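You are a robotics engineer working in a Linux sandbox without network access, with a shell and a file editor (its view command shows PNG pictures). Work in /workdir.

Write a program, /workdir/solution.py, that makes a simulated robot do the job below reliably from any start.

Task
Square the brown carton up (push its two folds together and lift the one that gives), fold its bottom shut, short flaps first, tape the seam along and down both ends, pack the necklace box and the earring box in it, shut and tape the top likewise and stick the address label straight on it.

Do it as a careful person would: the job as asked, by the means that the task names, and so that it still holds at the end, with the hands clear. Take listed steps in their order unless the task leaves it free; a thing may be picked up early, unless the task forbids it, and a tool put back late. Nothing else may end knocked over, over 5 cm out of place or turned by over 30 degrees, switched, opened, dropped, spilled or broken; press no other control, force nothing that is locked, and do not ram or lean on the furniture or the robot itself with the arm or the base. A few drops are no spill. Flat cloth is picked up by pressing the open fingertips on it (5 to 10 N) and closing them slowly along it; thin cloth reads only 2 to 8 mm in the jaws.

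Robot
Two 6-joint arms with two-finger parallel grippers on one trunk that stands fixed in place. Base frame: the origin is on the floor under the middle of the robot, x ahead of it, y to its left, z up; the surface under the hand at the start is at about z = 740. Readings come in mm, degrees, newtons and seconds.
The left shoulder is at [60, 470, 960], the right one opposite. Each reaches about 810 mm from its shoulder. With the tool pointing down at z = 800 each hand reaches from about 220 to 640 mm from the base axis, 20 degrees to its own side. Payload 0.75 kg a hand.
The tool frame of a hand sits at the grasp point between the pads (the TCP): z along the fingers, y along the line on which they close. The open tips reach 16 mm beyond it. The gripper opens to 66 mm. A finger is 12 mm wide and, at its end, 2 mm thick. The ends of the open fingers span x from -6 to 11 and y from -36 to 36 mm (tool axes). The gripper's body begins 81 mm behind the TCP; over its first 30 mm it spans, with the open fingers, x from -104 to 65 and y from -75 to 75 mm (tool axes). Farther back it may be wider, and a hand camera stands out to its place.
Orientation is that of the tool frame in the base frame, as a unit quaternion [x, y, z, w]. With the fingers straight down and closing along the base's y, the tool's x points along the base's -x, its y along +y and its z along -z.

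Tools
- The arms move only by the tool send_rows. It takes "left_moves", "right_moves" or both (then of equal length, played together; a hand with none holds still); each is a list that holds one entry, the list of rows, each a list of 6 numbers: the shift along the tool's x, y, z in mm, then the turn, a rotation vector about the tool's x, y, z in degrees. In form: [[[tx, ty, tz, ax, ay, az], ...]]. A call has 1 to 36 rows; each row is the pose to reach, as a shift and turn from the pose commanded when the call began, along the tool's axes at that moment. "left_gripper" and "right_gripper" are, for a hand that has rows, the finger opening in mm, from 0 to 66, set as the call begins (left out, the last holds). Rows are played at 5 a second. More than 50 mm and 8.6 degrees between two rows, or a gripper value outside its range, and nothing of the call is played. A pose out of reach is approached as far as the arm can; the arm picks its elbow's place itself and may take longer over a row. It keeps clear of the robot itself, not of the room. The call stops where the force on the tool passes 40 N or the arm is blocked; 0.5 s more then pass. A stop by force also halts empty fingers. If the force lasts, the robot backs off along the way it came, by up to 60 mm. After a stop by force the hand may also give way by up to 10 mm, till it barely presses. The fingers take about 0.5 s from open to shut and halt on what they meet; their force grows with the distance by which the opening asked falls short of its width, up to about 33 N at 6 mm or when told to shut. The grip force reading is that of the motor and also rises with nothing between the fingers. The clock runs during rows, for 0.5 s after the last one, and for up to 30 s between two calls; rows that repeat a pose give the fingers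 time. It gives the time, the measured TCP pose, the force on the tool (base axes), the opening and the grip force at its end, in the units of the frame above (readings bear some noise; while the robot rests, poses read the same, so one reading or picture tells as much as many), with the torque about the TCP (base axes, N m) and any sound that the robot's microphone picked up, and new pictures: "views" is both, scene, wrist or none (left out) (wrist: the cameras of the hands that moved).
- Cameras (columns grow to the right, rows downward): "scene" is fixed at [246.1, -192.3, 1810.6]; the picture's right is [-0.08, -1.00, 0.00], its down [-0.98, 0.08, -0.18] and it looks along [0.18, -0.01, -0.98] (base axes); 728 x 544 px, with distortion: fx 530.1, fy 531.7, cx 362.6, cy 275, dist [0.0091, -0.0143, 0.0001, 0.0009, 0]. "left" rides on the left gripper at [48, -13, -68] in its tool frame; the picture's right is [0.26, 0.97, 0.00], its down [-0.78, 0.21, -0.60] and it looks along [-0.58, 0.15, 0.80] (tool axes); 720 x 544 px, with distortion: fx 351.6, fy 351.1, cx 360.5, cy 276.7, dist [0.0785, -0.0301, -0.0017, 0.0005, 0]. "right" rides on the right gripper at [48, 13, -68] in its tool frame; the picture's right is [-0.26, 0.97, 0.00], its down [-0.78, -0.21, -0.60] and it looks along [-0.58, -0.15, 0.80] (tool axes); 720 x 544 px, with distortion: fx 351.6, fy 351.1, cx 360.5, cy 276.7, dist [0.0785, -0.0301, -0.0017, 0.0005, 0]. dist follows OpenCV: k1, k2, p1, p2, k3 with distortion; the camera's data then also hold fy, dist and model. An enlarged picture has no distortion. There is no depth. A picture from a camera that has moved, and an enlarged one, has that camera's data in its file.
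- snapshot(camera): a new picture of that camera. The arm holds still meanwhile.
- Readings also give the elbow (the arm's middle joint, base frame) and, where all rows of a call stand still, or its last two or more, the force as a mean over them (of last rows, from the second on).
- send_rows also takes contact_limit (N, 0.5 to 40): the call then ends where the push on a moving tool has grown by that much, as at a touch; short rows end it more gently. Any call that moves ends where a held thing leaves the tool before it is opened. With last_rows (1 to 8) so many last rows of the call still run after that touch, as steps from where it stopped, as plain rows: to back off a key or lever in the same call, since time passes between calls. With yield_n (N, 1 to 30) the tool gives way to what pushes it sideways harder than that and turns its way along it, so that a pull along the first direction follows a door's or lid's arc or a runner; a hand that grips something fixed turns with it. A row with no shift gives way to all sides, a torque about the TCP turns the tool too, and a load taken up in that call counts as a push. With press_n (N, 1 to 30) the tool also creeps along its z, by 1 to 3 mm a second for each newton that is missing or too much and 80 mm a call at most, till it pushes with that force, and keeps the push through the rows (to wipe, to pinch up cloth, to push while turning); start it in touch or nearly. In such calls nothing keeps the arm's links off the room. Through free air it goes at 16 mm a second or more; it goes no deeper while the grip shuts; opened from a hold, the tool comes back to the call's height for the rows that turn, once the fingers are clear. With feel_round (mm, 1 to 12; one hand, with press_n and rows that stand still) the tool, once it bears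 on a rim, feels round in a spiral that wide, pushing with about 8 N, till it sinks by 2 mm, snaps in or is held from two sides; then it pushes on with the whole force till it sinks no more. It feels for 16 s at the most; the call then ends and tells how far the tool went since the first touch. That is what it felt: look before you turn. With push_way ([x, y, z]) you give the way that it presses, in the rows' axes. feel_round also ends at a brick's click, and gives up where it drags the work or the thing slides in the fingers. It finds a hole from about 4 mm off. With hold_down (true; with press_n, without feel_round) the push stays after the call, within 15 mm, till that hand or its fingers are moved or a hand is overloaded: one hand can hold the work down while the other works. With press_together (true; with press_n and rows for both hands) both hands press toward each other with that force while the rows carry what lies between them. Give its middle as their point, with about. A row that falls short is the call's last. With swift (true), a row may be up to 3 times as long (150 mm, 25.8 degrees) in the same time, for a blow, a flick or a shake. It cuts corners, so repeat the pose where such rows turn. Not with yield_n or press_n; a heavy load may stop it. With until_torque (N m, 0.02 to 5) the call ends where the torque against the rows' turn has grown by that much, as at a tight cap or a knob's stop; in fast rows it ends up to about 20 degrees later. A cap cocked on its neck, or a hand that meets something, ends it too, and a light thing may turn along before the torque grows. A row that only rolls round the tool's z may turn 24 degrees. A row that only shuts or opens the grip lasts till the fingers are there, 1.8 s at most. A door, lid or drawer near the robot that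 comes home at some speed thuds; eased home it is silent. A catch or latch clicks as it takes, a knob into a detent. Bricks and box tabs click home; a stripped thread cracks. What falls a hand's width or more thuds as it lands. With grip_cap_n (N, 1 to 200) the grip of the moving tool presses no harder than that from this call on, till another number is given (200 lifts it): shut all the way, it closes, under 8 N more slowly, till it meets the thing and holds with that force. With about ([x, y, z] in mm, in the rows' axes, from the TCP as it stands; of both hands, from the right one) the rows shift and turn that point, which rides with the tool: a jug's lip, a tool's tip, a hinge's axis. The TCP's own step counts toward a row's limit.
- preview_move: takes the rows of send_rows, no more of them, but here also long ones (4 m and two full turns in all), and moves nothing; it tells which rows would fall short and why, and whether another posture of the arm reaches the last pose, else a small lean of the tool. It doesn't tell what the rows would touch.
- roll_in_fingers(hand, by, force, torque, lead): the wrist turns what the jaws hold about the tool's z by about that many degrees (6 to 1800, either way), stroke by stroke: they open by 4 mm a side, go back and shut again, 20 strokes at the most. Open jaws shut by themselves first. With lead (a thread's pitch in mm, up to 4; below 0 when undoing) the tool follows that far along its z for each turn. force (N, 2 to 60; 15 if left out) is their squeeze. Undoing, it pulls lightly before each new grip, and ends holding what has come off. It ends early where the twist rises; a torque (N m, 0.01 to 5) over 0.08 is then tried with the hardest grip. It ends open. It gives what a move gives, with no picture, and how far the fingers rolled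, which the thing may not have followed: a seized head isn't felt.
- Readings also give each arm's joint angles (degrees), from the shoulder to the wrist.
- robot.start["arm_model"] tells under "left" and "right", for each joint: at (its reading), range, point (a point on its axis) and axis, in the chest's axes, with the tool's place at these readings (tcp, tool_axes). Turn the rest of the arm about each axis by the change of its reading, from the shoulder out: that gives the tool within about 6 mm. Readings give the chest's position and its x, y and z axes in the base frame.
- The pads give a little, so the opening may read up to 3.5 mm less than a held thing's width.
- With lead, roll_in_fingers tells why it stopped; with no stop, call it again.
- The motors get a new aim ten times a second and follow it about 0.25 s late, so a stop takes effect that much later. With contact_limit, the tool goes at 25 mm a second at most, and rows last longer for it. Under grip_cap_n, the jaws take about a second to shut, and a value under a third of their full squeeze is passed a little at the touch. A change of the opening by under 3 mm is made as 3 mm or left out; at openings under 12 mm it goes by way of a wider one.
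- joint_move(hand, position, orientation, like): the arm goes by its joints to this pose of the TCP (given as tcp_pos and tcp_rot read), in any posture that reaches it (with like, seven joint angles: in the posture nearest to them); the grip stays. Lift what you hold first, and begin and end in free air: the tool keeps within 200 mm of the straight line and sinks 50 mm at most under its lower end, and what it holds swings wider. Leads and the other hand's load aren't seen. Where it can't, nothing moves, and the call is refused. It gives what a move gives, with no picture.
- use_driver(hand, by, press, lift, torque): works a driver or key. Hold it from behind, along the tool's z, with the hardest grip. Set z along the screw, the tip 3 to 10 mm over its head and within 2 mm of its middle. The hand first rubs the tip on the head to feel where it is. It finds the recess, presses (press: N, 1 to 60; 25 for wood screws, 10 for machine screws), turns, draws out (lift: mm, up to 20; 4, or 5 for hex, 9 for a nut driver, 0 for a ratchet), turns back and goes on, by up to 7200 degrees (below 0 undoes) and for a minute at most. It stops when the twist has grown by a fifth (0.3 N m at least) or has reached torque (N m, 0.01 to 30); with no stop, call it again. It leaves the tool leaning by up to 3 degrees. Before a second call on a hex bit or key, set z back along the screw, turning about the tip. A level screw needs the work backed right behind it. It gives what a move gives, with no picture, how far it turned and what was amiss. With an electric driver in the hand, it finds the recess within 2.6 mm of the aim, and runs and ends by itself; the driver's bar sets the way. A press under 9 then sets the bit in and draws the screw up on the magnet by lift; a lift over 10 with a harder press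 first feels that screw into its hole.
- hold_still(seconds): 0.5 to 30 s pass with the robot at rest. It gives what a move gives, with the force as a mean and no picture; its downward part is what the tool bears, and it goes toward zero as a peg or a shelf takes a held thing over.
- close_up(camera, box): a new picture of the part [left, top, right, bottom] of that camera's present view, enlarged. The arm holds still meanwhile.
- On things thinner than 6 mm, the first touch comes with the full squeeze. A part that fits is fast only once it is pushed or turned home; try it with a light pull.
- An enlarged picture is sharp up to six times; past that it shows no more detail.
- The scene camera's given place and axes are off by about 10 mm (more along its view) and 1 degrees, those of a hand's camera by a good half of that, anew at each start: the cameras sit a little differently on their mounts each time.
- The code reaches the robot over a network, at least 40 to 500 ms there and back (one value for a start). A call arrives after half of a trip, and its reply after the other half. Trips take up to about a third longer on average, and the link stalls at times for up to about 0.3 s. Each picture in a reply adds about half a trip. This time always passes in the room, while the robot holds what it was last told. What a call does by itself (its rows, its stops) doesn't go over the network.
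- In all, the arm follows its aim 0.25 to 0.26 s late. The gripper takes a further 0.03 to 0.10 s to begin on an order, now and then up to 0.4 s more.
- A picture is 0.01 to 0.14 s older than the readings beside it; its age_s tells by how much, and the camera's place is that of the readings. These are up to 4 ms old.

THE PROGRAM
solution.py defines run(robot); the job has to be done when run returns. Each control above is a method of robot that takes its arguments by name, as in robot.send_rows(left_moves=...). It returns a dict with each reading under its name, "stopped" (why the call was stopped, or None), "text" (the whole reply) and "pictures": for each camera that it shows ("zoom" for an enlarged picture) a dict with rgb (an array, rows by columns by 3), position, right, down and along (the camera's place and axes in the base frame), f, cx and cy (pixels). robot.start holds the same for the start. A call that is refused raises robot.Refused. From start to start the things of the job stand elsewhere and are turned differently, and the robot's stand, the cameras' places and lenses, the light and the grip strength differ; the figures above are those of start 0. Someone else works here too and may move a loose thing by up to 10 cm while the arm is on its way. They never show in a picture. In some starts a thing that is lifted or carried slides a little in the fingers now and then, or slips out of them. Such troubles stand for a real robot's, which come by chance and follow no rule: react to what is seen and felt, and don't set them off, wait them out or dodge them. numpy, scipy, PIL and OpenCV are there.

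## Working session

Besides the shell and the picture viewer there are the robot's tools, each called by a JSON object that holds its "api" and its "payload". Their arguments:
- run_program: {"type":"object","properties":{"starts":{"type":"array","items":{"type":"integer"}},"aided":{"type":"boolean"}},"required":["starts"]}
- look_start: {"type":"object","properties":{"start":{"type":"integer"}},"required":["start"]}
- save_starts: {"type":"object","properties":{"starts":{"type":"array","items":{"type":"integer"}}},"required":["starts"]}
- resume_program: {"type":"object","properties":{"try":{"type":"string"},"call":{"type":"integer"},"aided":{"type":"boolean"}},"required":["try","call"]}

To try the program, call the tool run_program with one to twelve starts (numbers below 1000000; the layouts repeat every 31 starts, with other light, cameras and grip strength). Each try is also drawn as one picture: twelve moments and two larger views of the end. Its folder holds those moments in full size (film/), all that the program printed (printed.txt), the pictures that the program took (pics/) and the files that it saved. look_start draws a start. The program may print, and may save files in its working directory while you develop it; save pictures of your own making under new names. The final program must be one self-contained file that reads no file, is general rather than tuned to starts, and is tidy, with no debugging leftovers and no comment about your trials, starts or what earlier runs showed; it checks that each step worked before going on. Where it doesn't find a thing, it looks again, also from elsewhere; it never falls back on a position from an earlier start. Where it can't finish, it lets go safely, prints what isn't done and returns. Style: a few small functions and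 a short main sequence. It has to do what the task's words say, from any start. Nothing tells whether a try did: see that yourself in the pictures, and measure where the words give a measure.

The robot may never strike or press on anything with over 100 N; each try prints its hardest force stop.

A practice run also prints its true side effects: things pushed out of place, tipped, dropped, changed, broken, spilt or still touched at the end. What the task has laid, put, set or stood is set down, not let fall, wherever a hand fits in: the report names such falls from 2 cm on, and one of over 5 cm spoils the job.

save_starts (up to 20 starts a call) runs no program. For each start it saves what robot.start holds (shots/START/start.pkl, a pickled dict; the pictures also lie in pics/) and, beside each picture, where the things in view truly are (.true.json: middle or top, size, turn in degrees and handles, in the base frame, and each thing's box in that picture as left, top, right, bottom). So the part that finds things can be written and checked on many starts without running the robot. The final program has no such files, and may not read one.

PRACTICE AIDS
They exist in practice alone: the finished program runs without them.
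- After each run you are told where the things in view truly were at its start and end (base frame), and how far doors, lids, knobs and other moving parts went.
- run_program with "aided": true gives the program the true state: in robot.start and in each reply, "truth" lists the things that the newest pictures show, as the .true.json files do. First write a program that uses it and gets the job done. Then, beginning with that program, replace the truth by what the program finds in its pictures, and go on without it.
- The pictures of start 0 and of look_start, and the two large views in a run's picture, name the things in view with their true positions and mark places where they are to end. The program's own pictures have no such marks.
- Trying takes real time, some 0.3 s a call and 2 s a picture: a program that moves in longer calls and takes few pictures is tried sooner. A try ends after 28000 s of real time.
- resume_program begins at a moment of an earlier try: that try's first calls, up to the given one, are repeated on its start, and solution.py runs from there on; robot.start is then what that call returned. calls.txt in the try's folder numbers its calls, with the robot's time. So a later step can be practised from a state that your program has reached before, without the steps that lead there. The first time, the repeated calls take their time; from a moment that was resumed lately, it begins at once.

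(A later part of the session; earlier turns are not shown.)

```bash
cd /workdir && cat src/s8_b*.py
```

```text
# ---------------------------------------------------------------- the tape gun

PADS = np.array([4, 0, 8.])
GUN_HELD = Gun().but(centre=PADS + ry(-58) @ [88, 18, 2], R=ry(-58))
HANDLE = 20.3
AXLE = TOP + 12
WALL = END + 12
WAITING, SHOWING = (190, 105, 0, -150), (70, 120, 45, -150)


def gun_way(gun, raised, lean, height=0, spin=0):
    """The right hand on the handle, with the lying gun raised by so many degrees about its roller."""
    level = rz(gun.yaw)
    R = level @ ry(-lean) @ DOWN @ rz(spin)
    return gun.at(148, -18, 0) + level @ ry(raised) @ [-233, 0, 29] - R @ PADS + Z * (height - 29), R


def drag_gun(job, place, shares=(1,), spins=(0,)):
    """Take the lying gun by its handle and slide it to a place, or a share of the way. Gives it as it then lies."""
    bot = job.bot

    def way(gun, share, spin):
        return [gun_way(step, 0, 0, 0, spin) for step in blend(gun, place, np.linspace(0, share, 4))]

    def planner(gun):
        options = {key: [gun_way(gun, 0, 0, height, key[1]) for height in (100, 35)] + way(gun, *key)
                   for key in itertools.product(shares, spins)}
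        return [Plan('right', options, 66, job.room('tape gun'), cost=lambda share, spin: 25 * (1 - share) + spin / 30)]

    gun, plan = engage(job, 'tape gun', planner)
    bot.go('right', *plan.poses[1:3])
    bot.settle('right')
    bot.grip('right', 0)
    bot.grip('right', 0)
    if not 18 < bot.right.opening < 27:
        raise Trouble('the handle is not between the fingers')
    job.gun_home = job.gun_home or gun
    bot.go('right', *way(gun, *plan.key)[1:], speed=12, turn=4)
    job.things['tape gun'], = blend(gun, place, plan.key[:1])
    return job.things['tape gun']


def release_gun(job, gun):
    job.bot.grip('right', 66)
    rise(job.bot, ['right'], 100)
    job.things['tape gun'] = gun
    job.find(gun)
    job.withdraw()


def move_gun(job, place):
    release_gun(job, drag_gun(job, place, (1, .5, .25), (0, 180)))


def bring_gun(job, place):
    until(job, lambda: near(job.things['tape gun'], place, 25, 12), move_gun, place, tries=5)


def flip_gun(job):
    """Stand a gun that lies on its wrong side up, spin it half round and lay it down again."""
    bring_gun(job, job.raising_place)
    gun = drag_gun(job, job.raising_place)
    steps = ([(15, 20), (30, 45), (42, 48), (62, 28), (62, 28, 30)] + [(62, 0, 60, spin) for spin in range(0, 181, 45)]
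             + [(*step, 180) for step in ((62, 28, 30), (62, 28, 0), (38, 24, 0), (13, 10, 0), (0, 0, 0))])
    job.bot.go('right', *(gun_way(gun, *step) for step in steps), speed=10, turn=4)
    release_gun(job, gun.placed(np.r_[gun.at(0, -36, 0)[:2], gun.yaw]))


def hanging(gun):
    """The right hand with the gun hanging upright above where it was raised."""
    return gun_way(gun, 66, 56, 105)[0], gun_way(gun, 0, 32)[1]


def take_gun(job):
    """Stand the gun up on its roller, so that it comes to hang in the fingers at a slant."""
    bot = job.bot
    gun = drag_gun(job, job.raising_place)
    steps = (15, 20), (30, 55), (42, 80), (50, 72), (62, 60), (76, 46)
    bot.go('right', *(gun_way(gun, *step) for step in steps), speed=12, turn=4)
    bot.right.held = GUN_HELD
    del job.things['tape gun']
    bot.go('right', gun_way(gun, 76, 46, 45), hanging(gun), speed=10, turn=3)
    roll(job, WAITING, turn=3)


def put_gun_down(job):
    bot, gun = job.bot, Gun().placed(job.raising_place)
    bot.go('right', hanging(gun), gun_way(gun, 62, 66, 40), speed=15, turn=3)
    bot.go('right', gun_way(gun, 62, 66), speed=6)
    bot.right.held, job.things['tape gun'] = None, gun
    bot.go('right', *(gun_way(gun, *step) for step in ((50, 72), (38, 66), (26, 45), (13, 20), (0, 0))), speed=10, turn=4)
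    bot.go('right', *(gun_way(step, 0, 0) for step in blend(gun, job.gun_rest.place)[1:]), speed=12, turn=4)
    release_gun(job, job.gun_rest)


def see_gun_seat(job):
    """See how the gun has slid and turned in the plane between the fingers. It may be pried out of that plane a little."""
    arm = job.bot.right
    job.bot.settle('right')
    gun = arm.held.moved(*arm.pose)
    plane = gun.centre, gun.R @ rx(-90)
    evidences = [evidence.seen_from(*plane) for evidence in job.look_at(gun)]
    gun = gun.seen_from(*plane)
    pried = [gun.but(centre=gun.R @ (rz(angle) - np.eye(3)) @ [88, 18, 0], R=gun.R @ rz(angle)) for angle in (-5, -2.5, 0, 2.5, 5)]
    seen = best_fit(evidences, pried, 25, 15)
    quality, share = judge(evidences, seen.sketch(), seen.place)
    if quality < .3 or share < .75:
        raise Lost('the tape gun is not seen in the hand')
    arm.held = gun.placed(seen.place).moved(*plane).seen_from(*arm.pose)


def seat_gun(job):
    """See the waiting gun's seat. If it hangs too crosswise to resist prying, tip the hand till it swings in."""
    arm, axis = job.bot.right, job.carton.R
    job.withdraw()
    for friction in (18, 24, 30, None):
        try:
            see_gun_seat(job)
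        except Lost:
            roll(job, SHOWING, turn=3)
            see_gun_seat(job)
        roll(job, WAITING, turn=3)
        (p, R), slant = arm.aim, np.degrees(np.arccos(arm.held.R[2, 0]))
        if slant < 39.5 or not friction:
            return
        job.bot.go('right', (p, axis @ rx(34 - slant - friction) @ axis.T @ R), (p, R), turn=3)


def ready_gun(job):
    """Have the gun wait in the hand, with the fingers well on its handle."""
    arm = job.bot.right
    for leeway in (14, 16, 20):
        if not arm.held:
            take_gun(job)
        seat_gun(job)
        along, _, across = arm.held.R.T @ (PADS - arm.held.centre)
        if max(abs(across + 3), -98 - along) < leeway and arm.opening > HANDLE:
            return
        put_gun_down(job)
    raise Trouble('the tape gun does not stay in place in the fingers')


def roller_at(carton, held, x, z, tilt, y=0, force=(0, 0), lean=0):
    """Tool pose and load with the roller's axle at x, z of the carton, pushed back by a force along x and z."""
    G, force = carton.R @ rx(lean) @ ry(tilt) @ np.column_stack([-Z, -X, Y]), carton.R @ [force[0], 0, force[1]]
    grip = held.R.T @ (PADS - held.centre)
    lever = G @ (ROLLER - grip)
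    prying = (cross(lever, force) + cross(G @ (held.middle - grip), -Z * held.weight)) @ G[:, 2] / 1000
    R = G @ rz(-4.5 * np.tanh(prying / .9) - .3 * prying) @ held.R.T
    return carton.at(x, y, z) - lever - R @ PADS, R, wrench(force, lever + R @ PADS)


def gun_room(carton, *stations):
    return [box.moved(*roller_at(carton, GUN_HELD, *station)[:2]) for station in stations for box in GUN_HELD.boxes() + GRIPPER]


def roll(job, *stations, **pace):
    """Take the roller through stations, leaning where the arm's reach asks for it. Gives how often tape came off."""
    bot, before = job.bot, len(job.bot.sounds)

    def reachable(station):
        poses = {lean: roller_at(job.carton, bot.right.held, *station, lean=lean) for lean in (0, 2, 4, 6, 9, 12, -3, -6)}
        return poses[min(poses, key=lambda lean: .8 * abs(lean) + overstretch('right', poses[lean], 52)
                         + 20 * lack(joint_margin(inverse('right', poses[lean], bot.right.goal)), 2))]

    bot.go('right', *map(reachable, stations), **pace)
    return bot.sounds[before:].count('rip')


def park_gun(job):
    """Take the gun from wherever it is at the carton to where it waits."""
    arm, carton = job.bot.right, job.carton
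    x, y, z = carton.R.T @ (arm.held.moved(*arm.aim).at(*ROLLER) - carton.centre)
    if x > END and y > -100:
        roll(job, (140, z + 3, 46), (145, 40, 36, -130), speed=10, turn=3)
    elif x < END:
        roll(job, (x - 12 * (x < -END), 90, 12, y), speed=10, turn=3)
    roll(job, WAITING, speed=12, turn=3)


def roll_on_wall(job, way, heights, tilt):
    """Run the roller along a short wall, harder each time, till the tape is heard to come off."""
    heard = 0
    for force in np.array([9.5, 11, 12.5]) + min(job.retries, 3) * .7:
        push = (0, (way * force, 0))
        heard += roll(job, (way * WALL, heights[0], tilt), (way * WALL, heights[0], tilt, *push), speed=5)
        heard += roll(job, (way * WALL, heights[1], tilt, *push), (way * (WALL + 2), heights[1], tilt), speed=4)
        if heard >= 2:
            return
        roll(job, *((way * (WALL + 14), z, tilt) for z in heights[::-1]), speed=8)
        if job.bot.right.opening < HANDLE:
            raise Trouble('the tape gun has slid in the fingers')


def land_roller(job, x, tilt, push):
    """Press the roller on the seam and learn from the arm's give how far the gun stands out of the hand."""
    arm = job.bot.right
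    roll(job, (x, AXLE + 8, tilt), speed=8)
    for force in (5, push, push, push):
        roll(job, (x, AXLE, tilt, 0, (0, force)), speed=5)
        early = arm.pose[0][2] - arm.aim[0][2] - 2
        if abs(early) > 3:
            arm.held = arm.held.moved(arm.held.R[:, 0] * early, np.eye(3))
        elif force == push:
            return
    raise Trouble('the roller does not bear on the seam')


def roll_on_top(job, first, last, tilts):
    """Run the roller along the seam, harder each time, till the tape is heard to come off."""
    for push in np.array([10.5, 12.5, 14.5]) + min(job.retries, 2):
        land_roller(job, first, tilts[0], push)
        if roll(job, (last, AXLE, tilts[1], 0, (0, push)), speed=5) >= 2:
            return
        roll(job, (last, AXLE + 14, tilts[1]), speed=8)


def tape_far_half(job):
    """With the flaps held at the near end, tape from the middle of the seam on and down the far wall."""
    if not job.carton.shut:
        shut_long_flaps(job)
    hold_flaps(job)
    ready_gun(job)
    roll(job, (50, 100, 20, -90), (15, 95, 25), turn=3)
    roll_on_top(job, 15, 100, (25, 28))
    high = (42, 47, 37)[job.retries % 3]
    roll(job, (102, AXLE + 5, 30), (WALL + 4, AXLE + 3, 42), (WALL + 7, high, 50), speed=6, turn=3)
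    roll_on_wall(job, 1, (high, 0), 50)
    park_gun(job)
    job.bot.left.busy = False
    if not leave(job, ['left'], job.carton, job.carton.folded(LONG_FLAPS, 43), height=80).shut:
        raise Trouble('the tape does not hold the flaps')


def steady_plan(job, carton):
    """The closed left hand on the flap beside the seam, clear of the gun's way up the near wall."""
    room = job.room() + gun_room(carton, (-140, 0, 0), (-122, 0, 8), (-122, 50, 8))
    options = {(x, y, bearing, dip, turn): [tip_at(carton.at(x, y, TOP + z), aimed(carton.yaw + bearing, dip, turn)) for z in (32, 0)]
               for x in (-50, -25, 0) for y in (25, 40, 55) for bearing in (-35, -50, -65) for dip in (35, 45, 55)
               for turn in (0, 90, 180, -90)}
    return Plan('left', options, 0, room, cost=lambda *key: (key[1] + overstretch('left', options[key][1], 62)) / 2)


def tape_near_half(job):
    """Tape up the near wall and along the seam, onto the first piece."""
    bot = job.bot
    ready_gun(job)
    carton, plan = engage(job, 'carton', lambda carton: [steady_plan(job, carton)])
    bot.go('left', plan.poses[1], speed=6)
    bear_down(job, 20)
    roll(job, (-30, 90, 0, -140), (-155, 70, 0, -60), (-150, 5, 0), turn=3)
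    bot.settle('right')
    roll_on_wall(job, -1, (2, 53), 2)
    roll(job, (-134, 55, 2), speed=4)
    bot.left.busy = False
    bot.go('left', plan.poses[0], shifted(plan.poses[0], carton.R @ [-30, 110, 40]), speed=12)
    roll(job, (-135, 100, 8), speed=10)
    job.withdraw()
    with suppress(Lost):
        job.measure(carton)
    roll(job, (-88, 100, 10), speed=10)
    bot.settle('right')
    roll_on_top(job, -88, 30, (10, 15))
    park_gun(job)


def is_taped(carton, views, middle, along):
    """Whether tape is seen all along a stretch of the seam, given by its middle and half its run in the carton's frame."""
    points = carton.centre + (middle + np.multiply.outer(np.linspace(-1, 1, 9), along)[:, None]
                              + np.multiply.outer([-52, -44, 44, 52, -13, 13], Y)) @ carton.R.T

    def rows(view):
        warmth = np.log(view.sample(points, cv2.GaussianBlur(view.rgb, (0, 0), 1)) + 15.) @ [1, 0, -1]
        in_view = view.sample(points, (~covered(view)).astype(np.uint8)).all(1)
        return in_view & (warmth[:, 4:].min(1) > np.median(warmth[:, :4], 1) + .2)

    return np.any([rows(view) for view in views], 0).all()


def bare_ends(job):
    """The halves of the seam, 1 the far and -1 the near one, that lack tape on top or down their wall."""
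    carton, bare = job.carton, []
    if not carton.shut:
        return [1, -1]
    job.withdraw()
    views = [job.bot.view(camera) for camera in ('scene', *SIDE)]
    for way, hand in ((1, 'right'), (-1, 'left')):
        wall = np.array([way * END, 0, 28])
        job.peer(hand, carton.at(*wall), [carton.at(*wall) + rz(turn) @ carton.R @ X * way * 230 + Z * 220 for turn in (0, -20, -35, -50, -65)])
        views.append(job.bot.view(hand))
        if not (is_taped(carton, views, np.array([way * 48, 0, TOP]), X * 48) and is_taped(carton, views[-1:], wall, Z * 16)):
            bare.append(way)
    return bare


# ---------------------------------------------------------------- the label

def label_grip(label, bearing, dip, turn, gap=0, height=0):
    """The left fingers above and below the free end of a label that lies level."""
    R = label.R @ ry(dip) @ aimed(bearing, 0, turn)
    return tip_at(label.at(-35, -bearing * .3, height) - R[:, 2] * gap, R)


def label_place(carton):
    return Label(carton.at(0, 36.5, TOP), carton.R)


def laying_plan(job, carton, bearing, turn):
    return Plan('left', {(): [label_grip(label_place(carton), bearing, 24, turn, 0, height) for height in (74, 38, 18, 8)]}, 0, job.room())


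def peel_label(job):
    bot = job.bot

    def cost(bearing, turn):
        with suppress(NoWay):
            return lack(laying_plan(job, job.carton, bearing, turn).score, 5) + abs(bearing + 30) / 5
        return np.inf

    def planner(feeder):
        options = {key: [label_grip(feeder, key[0], 15, key[1], *back) for back in ((40, 0), (0, 0), (0, 15), (10, 60))]
                   for key in itertools.product((-45, -30, -15, 0, 15), (90, -90))}
        return [Plan('left', options, 30, job.room('label feeder') + feeder.boxes()[:1], cost=cost)]

    feeder, plan = engage(job, 'label feeder', planner)
    bot.go('left', plan.poses[1], speed=6)
    bot.settle('left', .8)
    bot.grip('left', 0)
    bot.left.held, job.label_hold = Label(feeder.centre, feeder.R).seen_from(*bot.left.pose), plan.key
    bot.go('left', plan.poses[2], speed=4)
    bot.go('left', plan.poses[3], speed=8)


def dab_plan(job, label, xs, room):
    return Plan('right', {key: [tip_at(label.at(x, 0, z), aimed(*key)) for x, z in [(xs[0], 33)] + [(x, 3) for x in xs]]
                          for key in itertools.product((20, 40, 60, 80), (60, 70, 80), (0, 90, 180, -90))}, 0, room)


def dab(job, label, plan, x, *stages):
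    job.bot.go('right', *(tip_at(label.at(x, 0, z), aimed(*plan.key), Z * force) for z, force in stages), speed=7)


def lay_label(job):
    """Hold the label over its flap, dab its far end down and let go of it."""
    bot, (bearing, turn) = job.bot, job.label_hold
    carton, plan = engage(job, 'carton', lambda carton: [laying_plan(job, carton, bearing, turn)])
    for pose in plan.poses[1:]:
        bot.go('left', pose, speed=5)
        bot.settle('left')
    label, bot.left.held = label_place(carton), None
    job.label = label
    dabs = dab_plan(job, label, [30], job.room() + bulk(bot.left))
    travel(bot, 'right', dabs.joints[0], job.room(), 0)
    dab(job, label, dabs, 30, (5, 0), (0, 6))
    bot.grip('left', 10)
    back = -label.R @ rz(bearing) @ X
    bot.go('left', shifted(plan.poses[-1], back * 25), speed=4)
    bot.go('left', shifted(plan.poses[-1], back * 70 + Z * 40), speed=8)
    job.withdraw(['left'])
    dab(job, label, dabs, 30, (33, 0))


def press_label(job):
    """Dab the label down from end to end and see that it lies straight."""
    label, xs = job.label, (38, 15, 0, -14, -28, -38)
    plan = dab_plan(job, label, xs, job.room())
    travel(job.bot, 'right', plan.joints[0], job.room(), 0)
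    for x in xs:
        dab(job, label, plan, x, (17, 0), (5, 0), (0, 6), (17, 0))
    carton = leave(job, ['right'], job.carton, height=90)
    job.label = job.measure(label_place(carton))
    if not near(job.label, label_place(carton).place, 30, 8):
        raise Trouble('the label is not straight')
```

```bash
cd /workdir && cat src/s6*.py; cat dev/ed.py; cat mkr mks
```

```text
# ---------------------------------------------------------------- the things of the job

LONG, WIDE, TALL, FLAP, CARD = 210, 150, 101, 75, 3.5
TOP, END = (TALL + CARD) / 2, LONG / 2 + CARD
SHORT_FLAPS, LONG_FLAPS = (0, 2), (1, 3)
ROLLER = np.array([141.5, -48.5, 0])


class Thing(Box):
    """Something with a level x axis. Its parts, as boxes, and its look are given in its own frame."""
    weight, middle = 0, (0, 0, 0)

    @property
    def place(self):
        return np.r_[self.centre[:2], self.yaw]

    def placed(self, place, lift=0):
        return self.but(centre=np.r_[place[:2], self.centre[2] + lift], R=rz(place[2] - self.yaw) @ self.R)

    def boxes(self):
        return [part.moved(self.centre, self.R) for part in self.parts()]

    def sketch(self, *focus):
        home = self.placed((0, 0, 0))
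        return self.look(*focus).moved(home.centre, home.R)

    def shaped(self, evidences):
        """The same, in the shape that fits the views best."""
        return self

    def variants(self):
        """The ways that it may lie after a mishap."""
        return [self]


class Item(Thing):
    """A small box to be packed, with its x along its length."""

    def __init__(self, name, size, colour):
        super().__init__((0, 0, TABLE + size[2] / 2), np.eye(3), size)
        self.name, self.colour = name, colour

    def parts(self):
        return [span(-self.half, self.half)]

    def look(self):
        a, b, c = self.half - [5, 5, 0]
        lines = box_lines(self.parts()[0]) + rectangle(-a, a, -b, b, c)
        sides = span(-self.half * [1, 1, .5], self.half * [1, 1, .5]).skin(14)
        sides = sides[(np.abs(sides) > self.half - .1).sum(1) == 1]
        return Sketch(self.parts(), lines, [(area(-a, a, -b, b, c), self.colour, .6), (sides, self.colour, .4)], 4)

    def variants(self):
        a, b, c = sorted(2 * self.half, reverse=True)
        return [Item(self.name, size, self.colour).placed(self.place) for size in ((a, b, c), (a, c, b))]


class Label(Thing):
    name = 'label'

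    def __init__(self, centre, R):
        super().__init__(centre, R, (90, 60, 0))

    def parts(self):
        return [span(-self.half, self.half)]

    def look(self):
        return Sketch([], rectangle(-45, 45, -30, 30, 0), [(area(-42, 42, -27, 27, 0), 'white', .5)], 4)


class Feeder(Thing):
    """The label feeder, with its origin in the middle of the label and its x from the label's free end inward."""
    name = 'label feeder'

    def __init__(self):
        super().__init__((0, 0, TABLE + 75), np.eye(3), (190, 120, 0))

    def parts(self):
        """Its body, and a margin round the label's free end, which a touch would pull off."""
        return [span((-21, -60, -75), (97, 60, 0)), span((-45, -30, -4), (-21, 30, 0)).grown(8)]

    def look(self):
        body = span((-12, -60, -75), (97, 60, -1))
        rim = np.vstack([area(0, 90, y, y + 16, 0) for y in (-54, 38)] + [area(54, 90, -30, 30, 0)])
        return Sketch([body], box_lines(body) + rectangle(-45, 45, -30, 30, 0) * 2,
                      [(area(-10, 40, -25, 25, 0), 'white', .2), (rim, 'white', -.2)], 4)


class Gun(Thing):
    """The tape gun on its side, with its x from the handle to the roller."""
    name, weight, middle = 'tape gun', 4.5, (10, 0, 0)

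    def __init__(self):
        super().__init__((0, 0, TABLE + 29), np.eye(3), (307, 125, 58))

    @property
    def upside_down(self):
        return self.R[2, 2] < -.9

    def parts(self):
        return [span((-153, -30, -17), (-27, -6, 17)), span((-14, -44, -29), (92, 61, 29)), span((90, -60, -29), (153, -20, 29))]

    def look(self):
        handle = span((-153, -30, -15), (-27, -6, 15))
        roll = [Box((39, 8.8, 1), rz(turn), (90, 52, 48)) for turn in (0, 60, 120)]
        rims = [(39, 8.8, 25, 52.5), (39, 8.8, -23, 52.5), (39, 8.8, 25, 36), (*ROLLER[:2], 25, 12, 12), (*ROLLER[:2], -25, 12, 12)]
        faces = [(-90 + x, -18 + 12 * cos(a), 15 * sin(a)) for x in range(-55, 56, 10) for a in (0, 90, 180, 270)]
        plate = [(x, y, -28) for x, y in ((-36, -32), (98, -43), (141, -53), (147, -43), (70, 26), (-36, 22))]
        sketch = Sketch([handle, span((-36, -36, -28), (76, 22, -26))] + roll,
                        box_lines(handle) + ring(plate) + [line for rim in rims for line in ring(circle(*rim))],
                        [(np.array(faces), 'red', .3), (np.vstack([circle(39, 8.8, z, 26) for z in (25, -23)]), 'red', .3)], 4)
        return sketch.moved(Z * 2, ry(4)) if self.upside_down else sketch

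    def variants(self):
        return [Gun().but(R=rx(roll)).placed(self.place) for roll in (0, 180)]


class Carton(Thing):
    """x runs along the seam and z out of the end that is in work. Sides 0 and 2 are the short walls, at +x and -x.

    shear is the angle between the walls; upper and lower are the flaps' angles at +z and -z, 0 when open, 90 when shut.
    """
    name = 'carton'

    def __init__(self):
        super().__init__((0, 0, 0), rx(90), (LONG, WIDE, TALL + 2 * FLAP))
        self.upper, self.lower, self.shear = (0, 0, 0, 0), (0, 0, 0, 0), 2

    @property
    def lying(self):
        return abs(self.R[2, 1]) > .7

    @property
    def shut(self):
        return min(self.upper[1::2]) > 75

    def folded(self, sides, angle):
        return self.but(upper=tuple(angle if side in sides else old for side, old in enumerate(self.upper)))

    def turned_over(self):
        return self.but(R=rz(self.yaw), upper=(0,) * 4, lower=(90,) * 4).resting()

    def variants(self):
        if self.lower[0]:
            return [self, self.but(upper=(50,) * 4)]
        lying, standing = (self.but(R=rz(self.yaw) @ rx(roll)).resting() for roll in (90, 0))
        if min(self.upper) > 70:
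            return [standing, self.but(R=rz(self.yaw) @ rx(-90)).resting(), self.turned_over(), lying, standing.folded(LONG_FLAPS, 30)]
        if self.lying:
            return [lying.but(shear=shear).resting() for shear in (2, 25, 50, 75, 95)] + [standing.but(shear=90)]
        return [standing, standing.but(upper=(50,) * 4), lying]

    def resting(self):
        """The same, on the table."""
        lowest = min(box.centre[2] - np.abs(box.R[2]) @ box.half for box in self.boxes())
        return self.placed(self.place, TABLE - lowest)

    def wall(self, side):
        """A wall's middle, its axes with x outward, and its width, in the carton's frame."""
        short, lean = side in SHORT_FLAPS, self.shear - 90
        axes = rz(90 * side + lean * short)
        inner = rz(90 * side) @ X * LONG / 2 if short else rz(90 * side + lean) @ X * WIDE / 2
        return inner + axes[:, 0] * CARD / 2, axes, WIDE if short else LONG

    def flap(self, side, angle, end=1):
        """A flap's hinge and its axes, x outward and z toward its free edge, in the carton's frame."""
        middle, axes, _ = self.wall(side)
        return middle + Z * end * (TALL / 2 - CARD * (side in SHORT_FLAPS)), axes @ rx(90 - 90 * end) @ ry(-angle)

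    def on_flap(self, side, angle, out, along, up):
        hinge, axes = self.flap(side, angle)
        return self.at(*hinge + axes @ [out, along, up])

    def plate(self, side, angle, end=1):
        hinge, axes = self.flap(side, angle, end)
        return Box(hinge + axes[:, 2] * FLAP / 2, axes, (CARD, self.wall(side)[2] - 6, FLAP))

    def parts(self):
        walls = [Box(*self.wall(side)[:2], (CARD, self.wall(side)[2], TALL - 2 * CARD * (side in SHORT_FLAPS))) for side in range(4)]
        return walls + [self.plate(side, angle, end) for end, angles in ((1, self.upper), (-1, self.lower))
                        for side, angle in enumerate(angles) if angle is not None]

    def look(self, side=None):
        """The whole carton, or one of its upper flaps."""
        parts = self.parts()
        shown = parts if side is None else [self.plate(side, self.upper[side])]
        spots, rim = np.array(list(itertools.product((-1, 1), (-.6, .6), (-.5, .5)))), np.linspace((0, -1, 1), (0, 1, 1), 20)
        return Sketch(parts, [line for box in shown for line in box_lines(box)],
                      [(np.vstack([box.spots(spots) for box in shown]), 'brown', .25),
                       (np.vstack([box.spots(rim) for box in shown[-8:]]), 'ribbed', .25 if side is None else .6)], 7)

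    def racked(self, shear):
        """The same at another shear. Lying, its highest wall stays over where it was."""
        shift = self.R[:, 0] * WIDE / 2 * (cos(self.shear) - cos(shear)) * self.lying
        return self.moved(shift, np.eye(3)).but(shear=shear).resting()

    def shaped(self, evidences):
        shears = np.minimum(self.shear + np.arange(-12, 13, 2), 135) if self.lying else np.arange(81, 99, 1.5)
        cartons = [self.racked(shear) for shear in np.unique(np.where(shears < 20, 2, shears))]
        rows = [scan(evidences, each.sketch(), each.place, (6, 6), 0, 1.5, 1)[0] for each in cartons]
        carton, row = max(zip(cartons, rows), key=lambda pair: pair[1][3])
        carton = carton.placed(row[:3])
        for side in () if self.lying else LONG_FLAPS if self.shut else range(4):
            def worth(angle):
                sketch = carton.folded([side], angle).sketch(side)
                said = sum(agreement(evidence, sketch, carton.place)[0][0] for evidence in evidences)
                return said / sketch.weights.sum() - .14 * ramp(abs(angle - self.upper[side]), 3, 14)

            angles = np.clip(self.upper[side] + np.arange(-48, 49, 3), -45, 130 if side in SHORT_FLAPS else 92)
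            carton = carton.folded([side], max(set(angles), key=worth))
        return carton


def score(evidences, thing):
    sketch = thing.sketch()
    sums = [agreement(evidence, sketch, thing.place) for evidence in evidences]
    return sum(total[0] for total, _ in sums) / sum(weight for _, weight in sums)


def fit(evidences, guess, reach, turn):
    """The thing near the guess, in place and shape, that fits the views best."""
    rough = guess.placed(locate(evidences, guess.sketch(), guess.place, reach, turn))
    thing = rough.shaped(evidences)
    if thing is rough:
        return thing
    again = thing.placed(locate(evidences, thing.sketch(), thing.place, 25, 4))
    if norm(again.place[:2] - thing.place[:2]) > 3:
        again = again.but(upper=guess.upper).shaped(evidences)
        again = again.placed(locate(evidences, again.sketch(), again.place, 5, 3))
    return again


def sub(f,*pairs):
    s=open('/workdir/src/'+f.removesuffix('.py')+'.py').read()
    for a,b in zip(pairs[::2],pairs[1::2]):
        assert s.count(a)==1,(f,a,s.count(a)); s=s.replace(a,b)
    open('/workdir/src/'+f.removesuffix('.py')+'.py','w').write(s)
def cut(f,a,b,new):
    s=open('/workdir/src/'+f.removesuffix('.py')+'.py').read(); i=s.index(a); j=s.index(b,i) if b else len(s); open('/workdir/src/'+f.removesuffix('.py')+'.py','w').write(s[:i]+new+s[j:])
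#!/bin/sh
# ./mkr [RUN CALL] ; env LAST, RECOVER
cd /workdir; R=None; [ -n "$1" ] && R="('$1', $2)"
(cat src/s[0-9]_*.py src/dv_hooks.py src/dv_run.py; echo "RESUME = $R; LAST = ${LAST:-len(STEPS)}; RECOVER = ${RECOVER:-2}"; [ -n "$EXTRA" ] && cat src/dv_$EXTRA.py) > solution.py; python3 -m py_compile solution.py
#!/bin/sh
cd /workdir; cat src/s[0-9]_*.py $(for f in "$@"; do echo src/dv_$f.py; done) > solution.py; python3 -m py_compile solution.py
```

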